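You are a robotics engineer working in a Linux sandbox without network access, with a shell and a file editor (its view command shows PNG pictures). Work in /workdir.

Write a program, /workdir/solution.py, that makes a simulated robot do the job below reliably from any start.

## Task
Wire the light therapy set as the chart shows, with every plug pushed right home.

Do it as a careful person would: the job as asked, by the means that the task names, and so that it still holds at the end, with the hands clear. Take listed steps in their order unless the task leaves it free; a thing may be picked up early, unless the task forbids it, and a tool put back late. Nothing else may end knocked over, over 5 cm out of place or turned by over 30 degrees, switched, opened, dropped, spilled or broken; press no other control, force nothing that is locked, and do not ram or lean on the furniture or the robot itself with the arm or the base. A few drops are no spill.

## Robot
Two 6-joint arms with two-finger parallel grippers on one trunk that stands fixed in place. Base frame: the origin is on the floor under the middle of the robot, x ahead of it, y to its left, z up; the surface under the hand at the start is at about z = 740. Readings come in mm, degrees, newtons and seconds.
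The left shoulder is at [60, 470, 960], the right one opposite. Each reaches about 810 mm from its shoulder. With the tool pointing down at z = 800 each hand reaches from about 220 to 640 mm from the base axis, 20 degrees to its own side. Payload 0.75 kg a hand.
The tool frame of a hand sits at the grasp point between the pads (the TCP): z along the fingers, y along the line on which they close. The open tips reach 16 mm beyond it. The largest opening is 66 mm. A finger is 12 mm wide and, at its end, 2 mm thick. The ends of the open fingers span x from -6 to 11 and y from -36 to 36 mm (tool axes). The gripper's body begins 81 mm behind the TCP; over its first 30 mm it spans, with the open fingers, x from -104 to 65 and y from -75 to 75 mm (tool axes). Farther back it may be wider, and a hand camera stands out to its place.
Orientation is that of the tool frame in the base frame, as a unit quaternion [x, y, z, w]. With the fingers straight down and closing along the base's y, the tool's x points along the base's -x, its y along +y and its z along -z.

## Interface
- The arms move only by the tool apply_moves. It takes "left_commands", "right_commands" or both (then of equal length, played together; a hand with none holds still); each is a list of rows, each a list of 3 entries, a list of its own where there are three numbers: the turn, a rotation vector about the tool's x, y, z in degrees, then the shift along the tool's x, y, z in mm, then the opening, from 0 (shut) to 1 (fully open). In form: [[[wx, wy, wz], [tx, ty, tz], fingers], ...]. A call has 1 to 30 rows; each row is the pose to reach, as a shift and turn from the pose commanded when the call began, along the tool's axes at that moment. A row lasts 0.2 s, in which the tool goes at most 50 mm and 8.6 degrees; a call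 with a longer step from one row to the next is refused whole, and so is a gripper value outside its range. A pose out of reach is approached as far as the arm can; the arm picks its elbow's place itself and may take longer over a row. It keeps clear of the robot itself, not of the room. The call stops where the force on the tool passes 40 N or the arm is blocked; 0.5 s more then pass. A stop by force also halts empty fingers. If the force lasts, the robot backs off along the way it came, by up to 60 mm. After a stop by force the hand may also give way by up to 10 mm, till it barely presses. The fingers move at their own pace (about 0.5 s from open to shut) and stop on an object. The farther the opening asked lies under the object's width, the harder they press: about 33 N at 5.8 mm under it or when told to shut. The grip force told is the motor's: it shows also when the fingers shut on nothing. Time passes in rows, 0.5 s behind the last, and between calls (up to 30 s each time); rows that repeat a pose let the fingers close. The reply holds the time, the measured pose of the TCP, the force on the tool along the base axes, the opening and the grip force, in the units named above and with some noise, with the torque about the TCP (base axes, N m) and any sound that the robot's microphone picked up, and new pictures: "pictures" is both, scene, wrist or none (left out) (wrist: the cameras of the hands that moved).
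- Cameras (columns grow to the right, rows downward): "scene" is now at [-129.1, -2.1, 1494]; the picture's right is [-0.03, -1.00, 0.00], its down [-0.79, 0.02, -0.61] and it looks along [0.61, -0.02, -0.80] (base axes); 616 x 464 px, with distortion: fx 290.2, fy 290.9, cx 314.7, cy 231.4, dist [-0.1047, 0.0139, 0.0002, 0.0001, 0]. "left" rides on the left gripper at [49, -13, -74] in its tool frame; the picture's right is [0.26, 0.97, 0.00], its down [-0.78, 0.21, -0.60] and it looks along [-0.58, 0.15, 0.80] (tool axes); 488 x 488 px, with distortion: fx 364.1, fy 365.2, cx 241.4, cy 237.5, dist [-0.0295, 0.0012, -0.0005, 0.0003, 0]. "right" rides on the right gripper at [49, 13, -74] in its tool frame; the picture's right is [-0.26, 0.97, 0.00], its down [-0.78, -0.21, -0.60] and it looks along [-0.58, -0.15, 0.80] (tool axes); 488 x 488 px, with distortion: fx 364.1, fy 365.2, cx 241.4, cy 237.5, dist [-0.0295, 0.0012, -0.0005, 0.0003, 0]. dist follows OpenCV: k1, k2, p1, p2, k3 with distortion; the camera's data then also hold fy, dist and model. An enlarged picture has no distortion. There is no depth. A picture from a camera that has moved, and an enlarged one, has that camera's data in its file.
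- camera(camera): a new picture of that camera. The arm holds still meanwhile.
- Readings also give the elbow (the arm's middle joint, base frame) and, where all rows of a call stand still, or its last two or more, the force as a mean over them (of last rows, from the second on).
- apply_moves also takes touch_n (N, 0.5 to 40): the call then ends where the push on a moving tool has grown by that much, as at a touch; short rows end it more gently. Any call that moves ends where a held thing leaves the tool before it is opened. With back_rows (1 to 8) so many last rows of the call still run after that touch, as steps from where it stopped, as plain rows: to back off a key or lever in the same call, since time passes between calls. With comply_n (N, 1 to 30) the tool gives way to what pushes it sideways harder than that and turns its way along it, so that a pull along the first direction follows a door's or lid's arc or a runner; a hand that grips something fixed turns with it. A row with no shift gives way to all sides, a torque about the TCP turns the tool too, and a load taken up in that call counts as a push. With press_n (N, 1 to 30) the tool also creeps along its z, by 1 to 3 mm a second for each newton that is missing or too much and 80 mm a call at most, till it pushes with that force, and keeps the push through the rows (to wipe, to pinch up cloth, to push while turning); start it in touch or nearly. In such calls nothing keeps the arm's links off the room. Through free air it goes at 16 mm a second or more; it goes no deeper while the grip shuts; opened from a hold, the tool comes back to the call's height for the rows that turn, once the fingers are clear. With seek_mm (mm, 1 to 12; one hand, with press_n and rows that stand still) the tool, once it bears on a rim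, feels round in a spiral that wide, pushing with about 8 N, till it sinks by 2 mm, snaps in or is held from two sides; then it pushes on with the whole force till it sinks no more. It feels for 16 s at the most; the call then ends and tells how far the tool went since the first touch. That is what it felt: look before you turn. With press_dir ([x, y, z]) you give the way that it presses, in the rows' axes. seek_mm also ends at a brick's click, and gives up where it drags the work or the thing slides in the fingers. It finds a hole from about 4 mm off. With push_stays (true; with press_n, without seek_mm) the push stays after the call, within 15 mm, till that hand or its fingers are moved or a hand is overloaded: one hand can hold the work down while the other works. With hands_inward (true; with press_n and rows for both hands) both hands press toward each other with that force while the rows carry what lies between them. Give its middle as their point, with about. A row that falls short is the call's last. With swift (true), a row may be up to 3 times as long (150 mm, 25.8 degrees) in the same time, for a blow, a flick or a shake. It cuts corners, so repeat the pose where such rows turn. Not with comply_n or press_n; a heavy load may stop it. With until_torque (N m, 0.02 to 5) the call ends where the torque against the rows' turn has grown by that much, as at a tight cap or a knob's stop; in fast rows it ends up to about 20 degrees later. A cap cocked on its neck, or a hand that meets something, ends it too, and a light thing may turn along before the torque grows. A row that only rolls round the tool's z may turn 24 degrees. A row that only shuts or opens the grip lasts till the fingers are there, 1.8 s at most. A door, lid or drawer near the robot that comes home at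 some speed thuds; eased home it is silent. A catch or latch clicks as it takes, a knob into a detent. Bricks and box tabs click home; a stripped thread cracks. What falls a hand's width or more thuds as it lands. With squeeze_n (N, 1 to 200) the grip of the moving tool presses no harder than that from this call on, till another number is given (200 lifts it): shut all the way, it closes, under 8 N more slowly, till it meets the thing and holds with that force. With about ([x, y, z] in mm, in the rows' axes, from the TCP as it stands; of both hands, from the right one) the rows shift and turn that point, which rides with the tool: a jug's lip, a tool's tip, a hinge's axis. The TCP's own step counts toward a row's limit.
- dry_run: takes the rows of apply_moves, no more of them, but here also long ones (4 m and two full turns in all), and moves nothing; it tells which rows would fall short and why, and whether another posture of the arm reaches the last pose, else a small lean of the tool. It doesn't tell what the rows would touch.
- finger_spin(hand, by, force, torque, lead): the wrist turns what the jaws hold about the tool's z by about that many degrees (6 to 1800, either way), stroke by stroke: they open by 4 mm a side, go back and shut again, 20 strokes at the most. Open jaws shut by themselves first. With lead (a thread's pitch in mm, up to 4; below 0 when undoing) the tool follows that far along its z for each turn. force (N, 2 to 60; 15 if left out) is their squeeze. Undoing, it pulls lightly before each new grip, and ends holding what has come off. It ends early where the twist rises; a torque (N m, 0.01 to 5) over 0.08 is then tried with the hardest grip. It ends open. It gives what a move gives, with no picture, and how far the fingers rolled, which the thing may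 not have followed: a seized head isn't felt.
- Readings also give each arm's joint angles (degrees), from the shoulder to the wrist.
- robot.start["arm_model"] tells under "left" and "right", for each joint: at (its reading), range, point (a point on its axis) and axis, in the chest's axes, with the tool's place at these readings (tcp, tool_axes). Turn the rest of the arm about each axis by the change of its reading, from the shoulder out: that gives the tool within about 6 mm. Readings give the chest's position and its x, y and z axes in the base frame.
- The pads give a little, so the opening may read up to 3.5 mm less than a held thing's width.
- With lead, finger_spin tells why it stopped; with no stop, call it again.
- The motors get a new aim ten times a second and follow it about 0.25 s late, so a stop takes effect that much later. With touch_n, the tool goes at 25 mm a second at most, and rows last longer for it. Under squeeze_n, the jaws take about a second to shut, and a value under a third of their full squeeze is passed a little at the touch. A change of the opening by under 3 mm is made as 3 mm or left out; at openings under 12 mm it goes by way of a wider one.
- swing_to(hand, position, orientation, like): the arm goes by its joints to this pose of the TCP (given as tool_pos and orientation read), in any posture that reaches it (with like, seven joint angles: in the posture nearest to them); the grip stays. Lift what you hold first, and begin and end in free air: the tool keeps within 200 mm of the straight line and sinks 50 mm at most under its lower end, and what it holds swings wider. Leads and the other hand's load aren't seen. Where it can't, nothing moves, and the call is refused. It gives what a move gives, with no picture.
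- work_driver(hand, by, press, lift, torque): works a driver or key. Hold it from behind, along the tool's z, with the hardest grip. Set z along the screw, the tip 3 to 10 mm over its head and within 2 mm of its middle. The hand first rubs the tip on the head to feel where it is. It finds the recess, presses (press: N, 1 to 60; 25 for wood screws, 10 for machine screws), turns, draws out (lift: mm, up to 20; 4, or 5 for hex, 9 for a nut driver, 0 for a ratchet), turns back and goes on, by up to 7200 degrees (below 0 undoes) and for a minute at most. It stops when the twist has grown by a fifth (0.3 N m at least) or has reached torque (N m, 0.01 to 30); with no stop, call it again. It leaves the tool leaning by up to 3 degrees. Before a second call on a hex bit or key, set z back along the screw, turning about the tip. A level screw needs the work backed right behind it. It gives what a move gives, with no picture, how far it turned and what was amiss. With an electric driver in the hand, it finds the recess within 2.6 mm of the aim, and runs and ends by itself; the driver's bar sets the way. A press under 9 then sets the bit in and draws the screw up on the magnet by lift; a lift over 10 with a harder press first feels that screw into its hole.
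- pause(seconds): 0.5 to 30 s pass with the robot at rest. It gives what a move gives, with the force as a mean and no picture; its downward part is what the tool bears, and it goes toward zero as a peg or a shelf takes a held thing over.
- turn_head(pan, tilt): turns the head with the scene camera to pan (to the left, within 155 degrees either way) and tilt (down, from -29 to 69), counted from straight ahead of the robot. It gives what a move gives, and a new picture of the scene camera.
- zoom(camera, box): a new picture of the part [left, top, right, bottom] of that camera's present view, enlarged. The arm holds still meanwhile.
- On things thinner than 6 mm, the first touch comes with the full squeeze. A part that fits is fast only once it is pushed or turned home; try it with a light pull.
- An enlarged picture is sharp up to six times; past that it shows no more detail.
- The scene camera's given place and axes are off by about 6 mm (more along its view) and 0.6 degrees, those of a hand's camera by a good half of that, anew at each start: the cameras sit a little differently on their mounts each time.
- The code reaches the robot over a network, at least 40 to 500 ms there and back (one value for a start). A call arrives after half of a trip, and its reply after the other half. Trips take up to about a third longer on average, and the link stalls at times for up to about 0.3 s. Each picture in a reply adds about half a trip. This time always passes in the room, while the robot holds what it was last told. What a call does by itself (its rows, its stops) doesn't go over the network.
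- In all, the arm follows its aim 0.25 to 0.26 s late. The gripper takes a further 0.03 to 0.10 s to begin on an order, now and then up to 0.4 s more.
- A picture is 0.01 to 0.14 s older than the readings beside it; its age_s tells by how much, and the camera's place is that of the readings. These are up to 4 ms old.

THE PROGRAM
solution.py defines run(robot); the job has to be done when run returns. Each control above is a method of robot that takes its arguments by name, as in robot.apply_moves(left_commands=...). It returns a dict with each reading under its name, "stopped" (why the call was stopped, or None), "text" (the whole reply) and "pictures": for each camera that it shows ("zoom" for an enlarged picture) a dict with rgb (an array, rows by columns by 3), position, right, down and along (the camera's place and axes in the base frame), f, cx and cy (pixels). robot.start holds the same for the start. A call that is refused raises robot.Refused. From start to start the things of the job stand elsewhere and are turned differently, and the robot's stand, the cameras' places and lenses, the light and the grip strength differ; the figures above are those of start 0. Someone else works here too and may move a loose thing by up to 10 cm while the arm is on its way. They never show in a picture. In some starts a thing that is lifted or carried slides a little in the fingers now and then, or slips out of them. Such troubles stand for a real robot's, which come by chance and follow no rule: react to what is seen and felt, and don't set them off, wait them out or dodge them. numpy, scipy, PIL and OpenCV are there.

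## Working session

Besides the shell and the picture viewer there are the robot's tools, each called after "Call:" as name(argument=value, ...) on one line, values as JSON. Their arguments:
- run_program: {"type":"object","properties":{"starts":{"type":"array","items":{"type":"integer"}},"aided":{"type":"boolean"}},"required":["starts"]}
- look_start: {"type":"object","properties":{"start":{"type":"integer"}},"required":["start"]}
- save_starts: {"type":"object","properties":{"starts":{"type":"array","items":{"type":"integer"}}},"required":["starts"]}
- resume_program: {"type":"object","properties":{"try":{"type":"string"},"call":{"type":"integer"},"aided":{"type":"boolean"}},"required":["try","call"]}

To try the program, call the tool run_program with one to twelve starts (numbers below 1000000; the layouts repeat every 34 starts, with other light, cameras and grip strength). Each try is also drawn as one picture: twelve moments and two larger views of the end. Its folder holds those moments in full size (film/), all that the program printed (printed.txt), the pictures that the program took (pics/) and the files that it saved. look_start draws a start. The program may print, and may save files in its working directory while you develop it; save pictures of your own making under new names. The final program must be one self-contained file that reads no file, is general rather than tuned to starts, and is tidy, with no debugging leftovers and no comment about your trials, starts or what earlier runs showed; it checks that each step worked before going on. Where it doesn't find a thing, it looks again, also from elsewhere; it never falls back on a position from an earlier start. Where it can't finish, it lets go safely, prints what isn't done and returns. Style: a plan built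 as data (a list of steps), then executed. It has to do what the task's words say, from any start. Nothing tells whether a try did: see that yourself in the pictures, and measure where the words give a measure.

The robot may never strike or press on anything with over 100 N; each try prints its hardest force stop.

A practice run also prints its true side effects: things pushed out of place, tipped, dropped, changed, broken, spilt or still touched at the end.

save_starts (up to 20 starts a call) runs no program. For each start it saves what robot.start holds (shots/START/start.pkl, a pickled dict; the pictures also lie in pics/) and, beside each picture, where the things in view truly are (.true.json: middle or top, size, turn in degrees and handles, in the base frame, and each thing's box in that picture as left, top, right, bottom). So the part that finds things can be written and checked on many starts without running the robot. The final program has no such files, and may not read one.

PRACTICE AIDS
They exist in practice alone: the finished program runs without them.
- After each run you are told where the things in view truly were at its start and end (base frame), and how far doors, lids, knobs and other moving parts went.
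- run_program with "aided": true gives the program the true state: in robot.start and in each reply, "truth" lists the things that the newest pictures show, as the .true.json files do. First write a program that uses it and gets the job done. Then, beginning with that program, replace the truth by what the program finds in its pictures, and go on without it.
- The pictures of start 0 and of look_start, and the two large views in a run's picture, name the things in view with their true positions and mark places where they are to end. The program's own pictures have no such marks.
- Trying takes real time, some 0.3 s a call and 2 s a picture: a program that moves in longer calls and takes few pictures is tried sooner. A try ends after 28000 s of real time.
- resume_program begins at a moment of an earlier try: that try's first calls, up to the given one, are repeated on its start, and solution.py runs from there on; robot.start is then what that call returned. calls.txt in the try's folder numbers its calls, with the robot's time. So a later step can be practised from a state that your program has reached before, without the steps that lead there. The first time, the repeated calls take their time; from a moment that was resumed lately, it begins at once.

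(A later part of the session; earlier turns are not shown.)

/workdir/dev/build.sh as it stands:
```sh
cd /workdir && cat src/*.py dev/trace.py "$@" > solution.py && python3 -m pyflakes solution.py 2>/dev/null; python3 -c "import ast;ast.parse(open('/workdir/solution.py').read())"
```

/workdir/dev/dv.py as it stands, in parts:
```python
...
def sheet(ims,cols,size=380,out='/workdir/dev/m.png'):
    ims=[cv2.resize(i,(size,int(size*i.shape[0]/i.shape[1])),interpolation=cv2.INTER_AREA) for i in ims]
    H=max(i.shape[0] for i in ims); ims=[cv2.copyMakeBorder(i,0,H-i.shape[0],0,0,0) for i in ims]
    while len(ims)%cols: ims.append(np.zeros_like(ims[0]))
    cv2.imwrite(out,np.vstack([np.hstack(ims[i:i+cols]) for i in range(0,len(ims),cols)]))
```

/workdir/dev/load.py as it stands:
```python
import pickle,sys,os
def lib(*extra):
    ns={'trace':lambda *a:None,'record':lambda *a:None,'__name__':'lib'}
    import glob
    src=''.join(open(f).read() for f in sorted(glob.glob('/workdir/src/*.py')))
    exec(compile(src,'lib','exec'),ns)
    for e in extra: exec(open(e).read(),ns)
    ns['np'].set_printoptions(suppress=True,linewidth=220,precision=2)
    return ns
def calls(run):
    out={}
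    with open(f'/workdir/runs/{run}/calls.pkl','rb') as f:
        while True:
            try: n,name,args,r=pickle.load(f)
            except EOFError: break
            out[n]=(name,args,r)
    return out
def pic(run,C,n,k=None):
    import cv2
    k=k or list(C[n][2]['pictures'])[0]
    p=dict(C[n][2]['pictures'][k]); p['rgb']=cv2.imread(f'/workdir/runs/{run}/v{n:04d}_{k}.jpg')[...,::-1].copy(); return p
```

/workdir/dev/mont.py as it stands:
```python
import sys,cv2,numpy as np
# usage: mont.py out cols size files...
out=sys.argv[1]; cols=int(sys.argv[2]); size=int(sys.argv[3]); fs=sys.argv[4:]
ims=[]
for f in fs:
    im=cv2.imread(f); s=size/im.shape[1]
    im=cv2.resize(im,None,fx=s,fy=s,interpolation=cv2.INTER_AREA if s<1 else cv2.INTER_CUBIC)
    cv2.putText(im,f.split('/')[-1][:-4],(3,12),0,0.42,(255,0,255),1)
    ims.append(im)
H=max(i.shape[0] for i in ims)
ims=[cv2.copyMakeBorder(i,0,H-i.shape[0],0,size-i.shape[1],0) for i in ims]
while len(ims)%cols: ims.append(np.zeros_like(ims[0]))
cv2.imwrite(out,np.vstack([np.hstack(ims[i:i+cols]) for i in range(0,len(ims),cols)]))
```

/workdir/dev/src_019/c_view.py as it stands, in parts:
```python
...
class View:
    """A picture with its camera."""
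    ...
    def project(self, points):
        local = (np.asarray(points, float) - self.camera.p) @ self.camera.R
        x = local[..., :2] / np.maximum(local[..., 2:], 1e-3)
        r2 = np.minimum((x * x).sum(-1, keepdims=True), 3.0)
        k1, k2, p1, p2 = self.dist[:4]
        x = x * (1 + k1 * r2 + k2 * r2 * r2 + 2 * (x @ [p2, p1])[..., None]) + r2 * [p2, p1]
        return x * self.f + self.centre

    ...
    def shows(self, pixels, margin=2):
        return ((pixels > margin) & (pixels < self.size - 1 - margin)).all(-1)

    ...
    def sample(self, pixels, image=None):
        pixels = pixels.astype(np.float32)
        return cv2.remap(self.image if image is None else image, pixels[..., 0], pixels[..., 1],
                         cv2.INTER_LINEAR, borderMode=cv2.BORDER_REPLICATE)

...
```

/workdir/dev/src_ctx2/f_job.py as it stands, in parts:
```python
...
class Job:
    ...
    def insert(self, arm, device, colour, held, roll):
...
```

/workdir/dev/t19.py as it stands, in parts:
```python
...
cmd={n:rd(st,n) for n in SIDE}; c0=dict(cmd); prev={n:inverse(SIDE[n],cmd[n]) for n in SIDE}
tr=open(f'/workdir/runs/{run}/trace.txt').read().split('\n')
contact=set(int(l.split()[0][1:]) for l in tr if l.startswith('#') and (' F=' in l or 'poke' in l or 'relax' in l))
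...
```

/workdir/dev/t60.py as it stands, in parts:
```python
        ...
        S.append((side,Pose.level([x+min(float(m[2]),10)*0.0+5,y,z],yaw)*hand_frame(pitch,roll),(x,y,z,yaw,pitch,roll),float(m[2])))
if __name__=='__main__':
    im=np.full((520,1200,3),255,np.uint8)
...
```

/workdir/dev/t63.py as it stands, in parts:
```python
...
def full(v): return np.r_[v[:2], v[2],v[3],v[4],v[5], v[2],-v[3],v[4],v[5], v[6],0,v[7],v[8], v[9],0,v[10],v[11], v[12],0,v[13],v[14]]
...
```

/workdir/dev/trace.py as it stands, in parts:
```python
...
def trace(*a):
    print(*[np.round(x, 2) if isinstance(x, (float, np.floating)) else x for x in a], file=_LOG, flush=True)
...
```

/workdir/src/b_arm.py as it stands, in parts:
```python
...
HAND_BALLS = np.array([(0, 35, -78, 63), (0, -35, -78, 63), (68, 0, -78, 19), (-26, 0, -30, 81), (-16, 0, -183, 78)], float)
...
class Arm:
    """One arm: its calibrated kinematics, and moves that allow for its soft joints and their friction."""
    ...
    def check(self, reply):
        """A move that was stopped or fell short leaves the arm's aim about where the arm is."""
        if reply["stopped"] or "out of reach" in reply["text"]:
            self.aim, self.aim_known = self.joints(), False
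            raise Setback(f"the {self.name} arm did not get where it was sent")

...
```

```bash
cd /workdir && sed -n 667,698p runs/023_start59/trace.txt | grep -v "^survey" | cut -c1-150; ls runs/023_start59 | grep -E "^[vs]04(0|1|2)"; python3 dev/mont.py dev/m.png 3 420 runs/023_start59/v040[0-9]_left.jpg runs/023_start59/v040[3-9]_zoom.jpg runs/023_start59/v041[5-9]_zoom.jpg
```

```text
STEP connect ('red panel', 'red', 'near') 394 716.4
      leads 395 right 1 24.19 -28.25 118.54 2.79 91.68 27.65 1.0 -1.0 1.0 -1.0 1.0 1.0 0.0 -0.21 -0.3 0.0 0.0 0.0 0.46 -0.65 0.42 0.03 -0.39 0.25 -0.1
  candidate red 1.15 [347.34 101.55 756.5 ] -90.21
  candidate red 1.08 [307.13  98.26 756.5 ] -87.89
way inf right 30 -8 [307.13  98.26 756.5 ] -87.89 least 1.11
ferry left [307.13  98.26 756.5 ] -87.89 10 [330.    0.  756.5] 0.0
      leads 399 left 1 52.38 20.69 109.43 6.27 42.68 -40.16 1.0 1.0 -1.0 1.0 -1.0 -1.0 0.0 -0.41 -0.24 0.01 -0.01 0.0 0.34 -0.12 -0.98 0.47 -0.52 -0.4
hover [0.94, 0.76, 0.84, 0.77] [0.9, 0.77, 0.7, 0.78] [308.22  94.27 754.7 ] [ 4.03  0.94 -1.8   0.   -0.07  0.38]
      leads 401 left 1 53.27 27.66 108.34 7.24 36.67 -40.26 1.0 1.0 -1.0 1.0 -1.0 -1.0 -0.0 -0.42 -0.22 0.01 -0.01 -0.0 0.28 -0.34 -0.9 0.33 -0.06 -0.
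close 0.77 [307.98  95.19 756.76] [-0.93 -0.2   2.07  0.    0.74 -0.02]
  [s0402]
      leads 403 left 1 53.56 28.7 107.74 6.44 36.76 -39.39 1.0 1.0 -1.0 -1.0 1.0 1.0 0.0 -0.42 -0.22 0.01 -0.01 0.0 0.23 -0.4 -0.74 0.06 -0.02 0.08 0.
      leads 404 left 1 53.62 29.45 107.62 6.57 36.12 -39.48 0.56 1.0 0.12 1.0 -1.0 -1.0 -0.0 -0.42 -0.22 0.01 -0.01 -0.0 0.19 -0.43 -0.21 0.05 -0.31 -
      leads 405 left 0 53.74 30.84 107.36 6.79 35.0 -39.66 1.0 1.0 -1.0 -0.93 -1.0 -0.99 0.0 -0.42 -0.21 0.01 -0.01 0.0 0.44 -0.11 -0.55 -0.16 -0.42 -
down -8.89 [ 2.12 -1.    3.11] [-3.8, 6.6, 6.9]
      leads 406 left 0 53.74 30.84 107.36 6.79 35.0 -39.66 1.0 1.0 1.0 -1.0 -1.0 1.0 0.0 -0.42 -0.21 0.01 -0.01 0.0 0.38 -0.12 0.32 0.04 -0.24 0.1 0.1
down -2.89 [ 2.22 -1.07  2.79] [1.3, -0.2, 6.4]
      leads 407 left 0 53.74 30.84 107.36 6.79 35.0 -39.66 1.0 1.0 1.0 1.0 -0.34 -1.0 0.0 -0.42 -0.21 0.01 -0.01 0.0 0.38 -0.12 0.32 0.32 -0.21 -0.33 
down -2.57 [ 2.22 -1.07  2.79] [2.1, -1.3, 6.1]
shut 14.8 [ 1.91 -0.    2.46]
      leads 409 left 1 53.57 25.3 106.57 5.73 40.71 -38.24 0.0 -1.0 -1.0 -1.0 1.0 1.0 0.0 -0.42 -0.24 0.01 -0.01 0.0 0.41 -1.98 -0.45 -0.2 0.11 1.0 0.
      leads 410 left 1 66.06 43.07 73.36 -12.99 60.28 72.44 1.0 1.0 -1.0 -1.0 1.0 1.0 0.0 -0.53 -0.28 -0.01 -0.01 0.0 3.78 -0.87 -1.08 1.03 -0.57 0.43
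      leads 411 left 1 66.06 46.47 74.06 -13.47 56.25 73.33 1.0 1.0 0.38 1.0 -1.0 1.0 0.0 -0.53 -0.27 -0.01 -0.01 0.0 3.88 -0.75 -0.1 1.06 -0.98 0.22 
      leads 412 left 0 66.06 47.06 74.1 -13.55 55.63 73.48 1.0 1.0 0.85 1.0 -1.0 -1.0 -0.0 -0.53 -0.26 -0.01 -0.01 -0.0 4.08 -0.47 -0.3 1.52 -0.77 -0.
      leads 413 left 0 62.79 46.81 74.42 -14.67 55.93 73.74 0.0 -0.0 0.0 0.0 0.0 0.0 0.0 -0.52 -0.26 -0.01 -0.0 0.0 0.02 -1.38 -0.53 -0.1 -0.25 0.14 0
      leads 415 left 0 64.13 41.68 74.8 -13.88 60.51 73.5 1.0 -1.0 0.03 1.0 1.0 -1.0 0.0 -0.52 -0.28 -0.02 -0.01 0.0 0.67 -2.26 -0.73 0.22 -0.48 -0.29
STEP connect ('red panel', 'red', 'near') 415 748.8
s0402.jpg
s0426.jpg
v0400_left.jpg
v0402_zoom.jpg
v0418_zoom.jpg
v0419_zoom.jpg
v0420_zoom.jpg
v0422_right.jpg
v0424_right.jpg
v0426_zoom.jpg[ WARN:0@0.014] global loadsave.cpp:275 findDecoder imread_('runs/023_start59/v040[3-9]_zoom.jpg'): can't open/read file: check file path/integrity
Traceback (most recent call last):
  File "/workdir/dev/mont.py", line 6, in <module>
    im=cv2.imread(f); s=size/im.shape[1]
                             ^^^^^^^^
AttributeError: 'NoneType' object has no attribute 'shape'
```

View /workdir/dev/m.png

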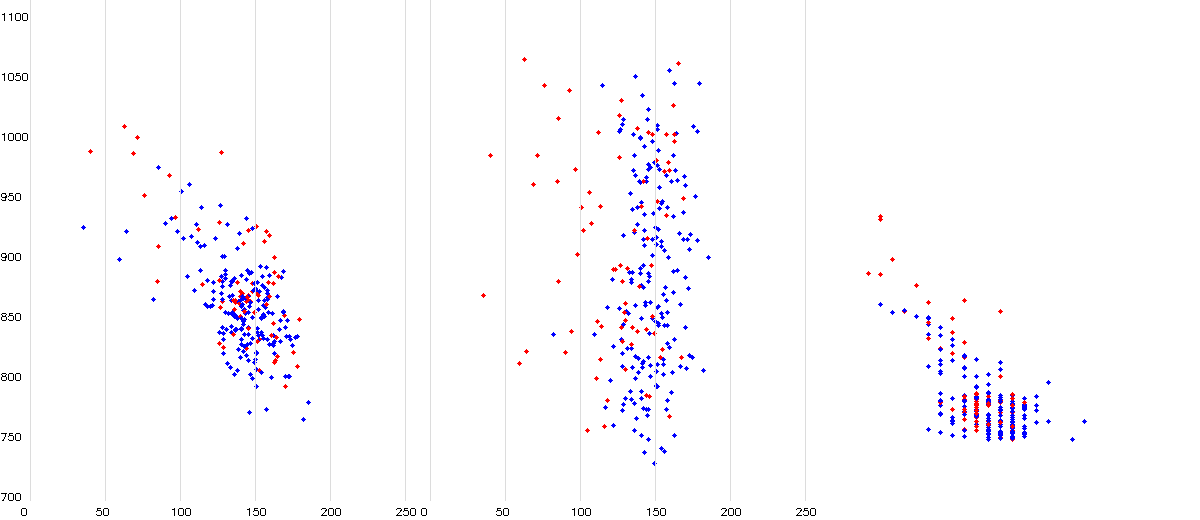

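```bash
cd /workdir && R=runs/023_start59; python3 dev/mont.py dev/m.png 3 420 $R/v0400_left.jpg $R/v0402_zoom.jpg $R/v0419_zoom.jpg; python3 - <<'E'
import sys; sys.path.insert(0,'/workdir/dev')
from dv import *
C=calls('023_start59')
for n in range(404,416):
    r=C[n][2]
    if 'left_tool_pos' in r: print(n,r['left_tool_pos'],r['left_wrist_force'],r['left_width'])
E
```

```text
404 [302.7, 116.8, 773.9] [-2.5, 2.2, 4.0] 20.7
405 [305.2, 114.6, 768.2] [-3.8, 6.6, 6.9] 20.7
406 [305.3, 114.5, 767.9] [1.3, -0.2, 6.4] 20.7
407 [305.3, 114.5, 767.9] [2.1, -1.3, 6.1] 20.7
408 [305.4, 114.3, 767.7] [2.3, -2.1, 8.5] 14.8
409 [309.3, 113.7, 806.8] [2.1, -0.4, -6.0] 14.8
410 [340.4, 22.3, 805.4] [0.1, 17.8, 1.2] 15.2
411 [339.3, 18.6, 775.6] [5.9, 7.1, 3.9] 15.2
412 [339.2, 18.7, 770.9] [10.2, 0.5, 7.3] 15.5
413 [334.6, 16.3, 771.0] [0.1, 2.6, 0.2] 5.9
414 [334.8, 15.8, 771.0] [2.0, -4.7, -2.3] 25.9
415 [324.3, 17.0, 813.3] [0.8, 0.3, -5.3] 26.3
```

View /workdir/dev/m.png

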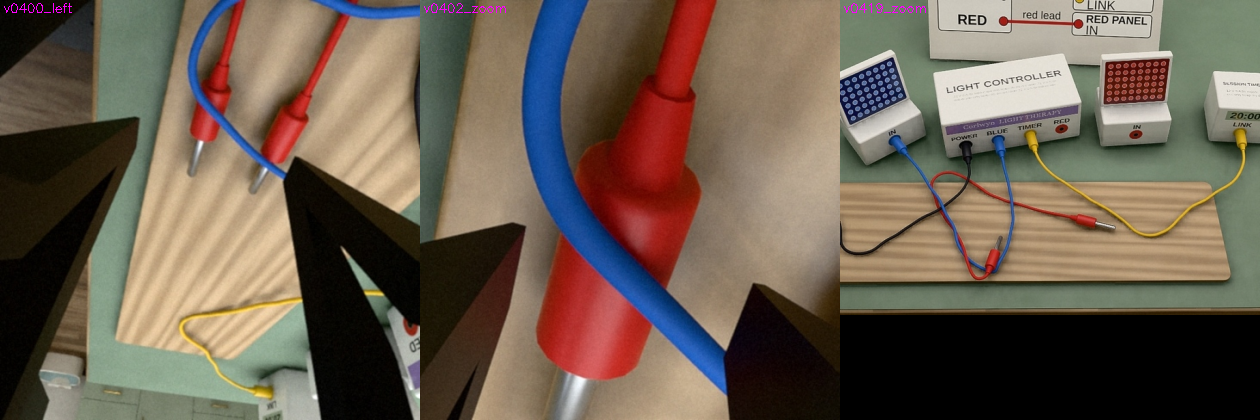

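```bash
cd /workdir && cat dev/steps.py; cat > dev/tops.py <<'E'
"""python3 dev/tops.py 'step regex' k runs... : top views at the k-th matching STEP"""
import sys; sys.path.insert(0,'/workdir/dev')
from dv import *
def top(run,C,n0,x=(250,560),y=(-330,330),cell=1.0):
    zs=[n for n in C if n>n0 and C[n][0]=='zoom' and C[n][1]['camera']=='scene'][:3]
    g=np.dstack([*np.meshgrid(np.arange(x[1],x[0],-cell),np.arange(y[1],y[0],-cell),indexing='ij')]); g=np.dstack([g,np.full(g.shape[:2],751.)])
    im=np.zeros(g.shape,np.uint8)
    for n in (zs[0],zs[2],zs[1]):
        v=View(pic(run,C,n)); p=v.project(g); ok=v.shows(p); im[ok]=v.sample(p)[ok][:,::-1]
    return im
if __name__=='__main__':
    ims=[]
    for d in sys.argv[3:]:
        run=d.rstrip('/').split('/')[-1]; C=calls(run)
        st=[int(l.split()[-2]) for l in open(f'/workdir/runs/{run}/trace.txt') if l.startswith('STEP') and re.search(sys.argv[1],l)]
        try: im=top(run,C,st[int(sys.argv[2])],y=(-260,300))
        except IndexError: continue
        cv2.putText(im,run,(2,14),0,.55,(255,0,255),2); ims.append(im)
    sheet(ims,4,390)
E
python3 dev/tops.py "connect \('red panel" 0 runs/019_* runs/023_*
```

```text
"""python3 dev/steps.py run [cols] : rectified top views of each survey"""
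exec(open('/workdir/dev/dv.py').read())
run=sys.argv[1]; cols=int(sys.argv[2]) if len(sys.argv)>2 else 3; only=[int(a) for a in sys.argv[3:]]
C=calls(run); ns=[n for n in C if C[n][0]=='zoom' and C[n][1]['camera']=='scene']
groups=[]
for n in ns:
    if groups and n==groups[-1][-1]+1 and C[n][1]['box']!=C[groups[-1][0]][1]['box']: groups[-1].append(n)
    else: groups.append([n])
k=1.7
xs,ys=np.arange(620,215,-k),np.arange(460,-460,-k)
grid=np.dstack([*np.meshgrid(xs,ys,indexing='ij'),np.full((len(xs),len(ys)),752.)])
ims=[];last=None
for g in groups[1:]:
    if only and not any(g[0]>=a and g[0]<=b for a,b in zip(only[::2],only[1::2])): continue
    im=np.zeros(grid.shape,np.float32)
    for n in g[:2]:
        v=View(pic(run,C,n)); px=v.project(grid); s=v.shows(px); im[s]=v.sample(px)[s]
    if last is not None and (abs(cv2.GaussianBlur(im-last,(0,0),1.5)).max(2)>40).mean()<0.002: continue
    last=im
    im=np.ascontiguousarray(im[...,::-1].astype(np.uint8)); cv2.putText(im,str(g[0]),(3,14),0,0.5,(255,0,255),1); ims.append(im)
sheet(ims,cols,len(ys))
```

View /workdir/dev/m.png

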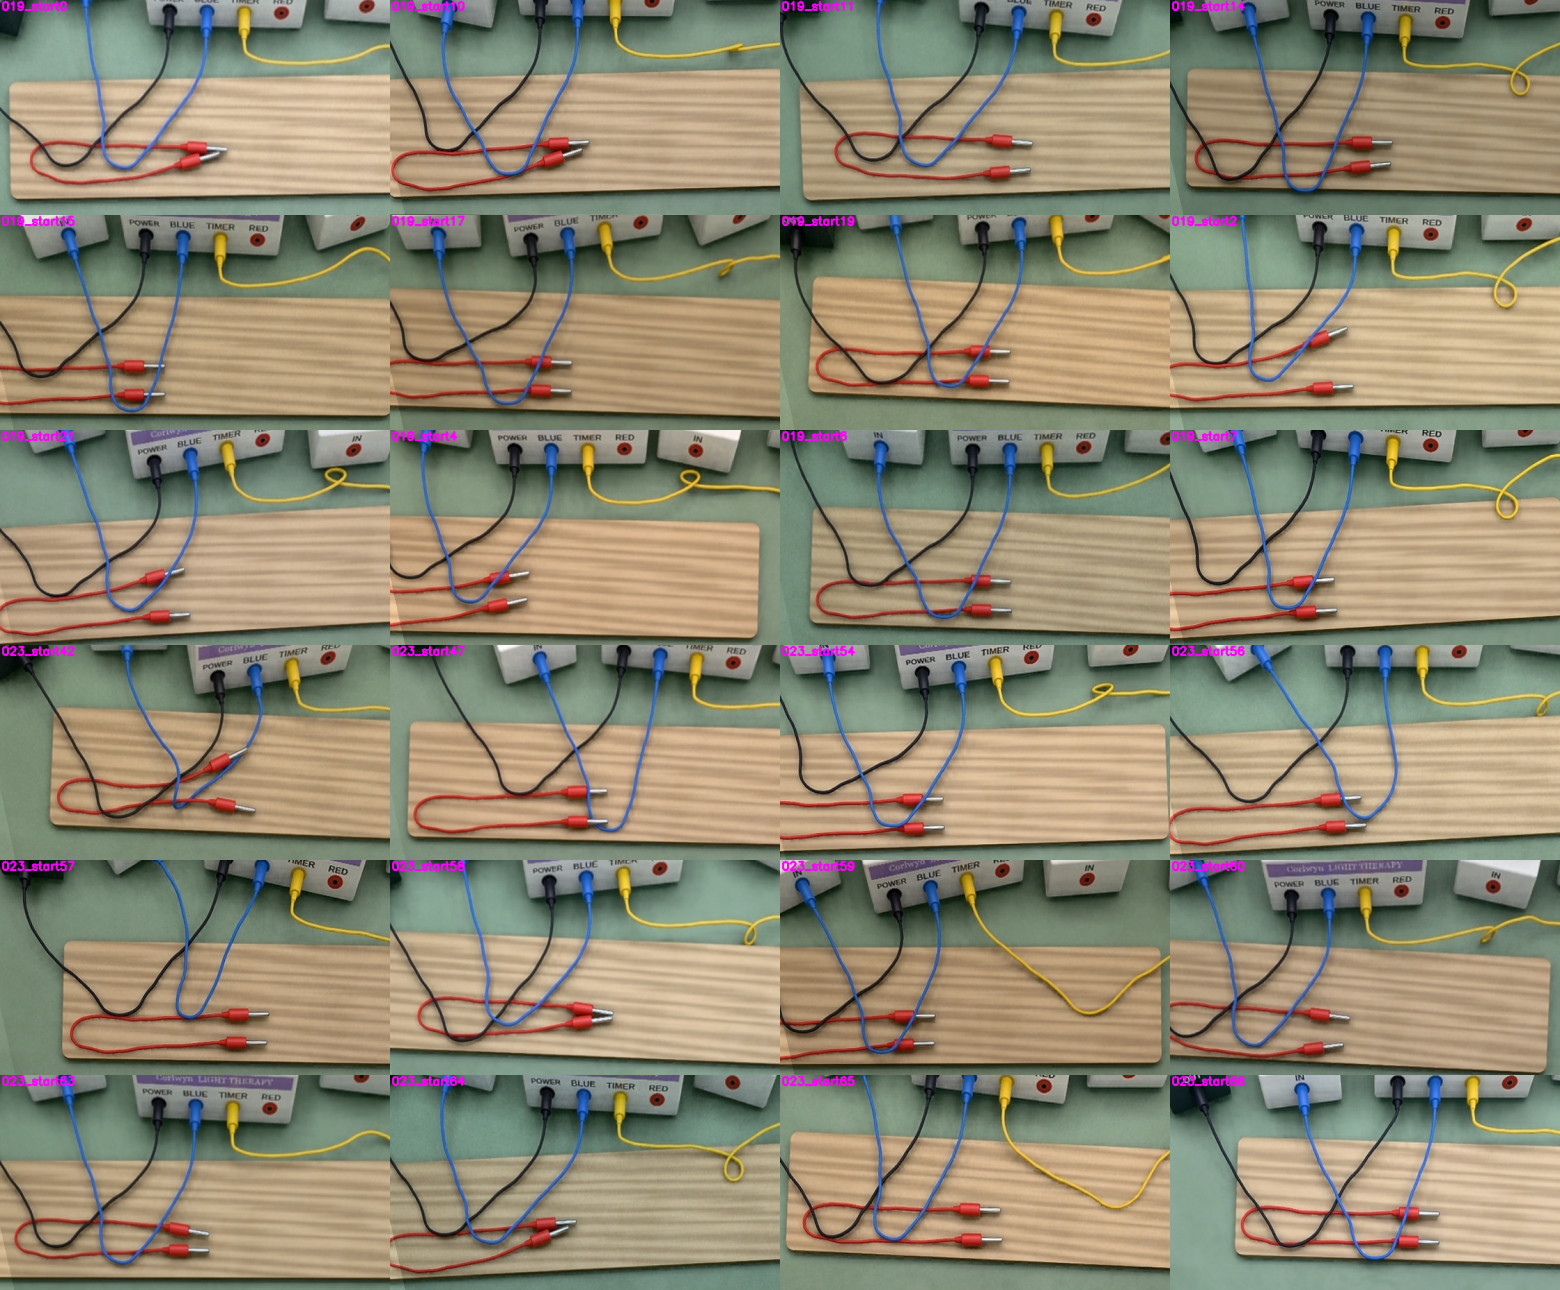

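```bash
cd /workdir
head -30 dev/t42.py; cat dev/resume.py
```

```text
"""collect inspect cases: (run, view call, device, colour, entered, home, corrected scene guess)"""
import sys; sys.path.insert(0,'/workdir/dev')
from dv import *
def states(run):
    out={}
    with open(f'/workdir/runs/{run}/states.pkl','rb') as f:
        while True:
            try: n,st=pickle.load(f)
            except EOFError: return out
            out[n]=st
def setup(run):
    C=calls(run); link=FakeLink(int(run.split('start')[1])%34); arms=[Arm(link,n) for n in SIDE]
    x=pickle.load(open(f'/workdir/dev/cal/{run}.pkl','rb'))
    for arm,p in zip(arms,x[:24].reshape(2,12)): arm.offsets,arm.mount=p[:6],p[6:]
    return C,{a.name:a for a in arms},Pose.small(x[24:30])
def scene_views(run,C,n,hm):
    z=[k for k in range(1,n) if C[k][0]=='zoom' and C[k][1]['camera']=='scene'][-3:]
    vs=[View(pic(run,C,k)) for k in z]
    for v in vs: v.camera=v.camera*hm
    return z[-1],vs
if __name__=='__main__':
  for run in sys.argv[1:]:
    C,A,hm=setup(run); S=states(run); bench=Bench(); cases=[]; lastz=None
    L=open(f'runs/{run}/trace.txt').read().split('\n'); n=0; seen=set()
    for i,l in enumerate(L):
        if l.startswith('STEP'):
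            n=int(l.split()[-2]); arg=re.findall(r"'([\w ]+)'",l); st=S[n]
            for k,d in bench.devices.items(): d.entered,d.home=set(st['devices'][k][1]),set(st['devices'][k][2])
        m=re.match(r'\s+leads (\d+)',l)
        if m: n=int(m[1])
"""python3 dev/resume.py run call 'python expr for plan' [extra.py]: builds solution.py to go on from a dumped state."""
import sys,pickle,subprocess,numpy as np
run,N,expr=sys.argv[1],int(sys.argv[2]),sys.argv[3]
with open(f'/workdir/runs/{run}/states.pkl','rb') as f:
    while True:
        n,st=pickle.load(f)
        if n==N: break
def plain(x):
    if isinstance(x,np.ndarray): return x.tolist()
    if isinstance(x,dict): return {k:plain(v) for k,v in x.items()}
    if isinstance(x,(list,tuple)): return [plain(v) for v in x]
    if isinstance(x,np.generic): return x.item()
    return x
open('/workdir/dev/_state.py','w').write(f'''
STATE={plain(st)!r}
_run=run
def run(robot):
    robot.start["pictures"]={{k:robot.camera(camera=k)["pictures"][k] for k in SIDE}}
    if "left_tool_pos" not in robot.start: robot.start.update({{k:v for k,v in robot.pause(seconds=0.5).items() if k!="pictures"}})
    _run(robot)
def resume(job, plan):
    for arm,st in zip(job.arms,STATE["arms"]):
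        for k,v in st.items(): setattr(arm,k,np.array(v) if isinstance(v,list) else v)
    for n,(p,e,h) in STATE["devices"].items():
        d=job.bench.devices[n]; d.pose,d.entered,d.home=Pose(*p),e,h
    job.handled=STATE["handled"]; job.head_mount=Pose(*STATE["head"])
    return {expr}
''')
subprocess.run(['sh','/workdir/dev/build.sh','dev/_state.py',*sys.argv[4:]])
```

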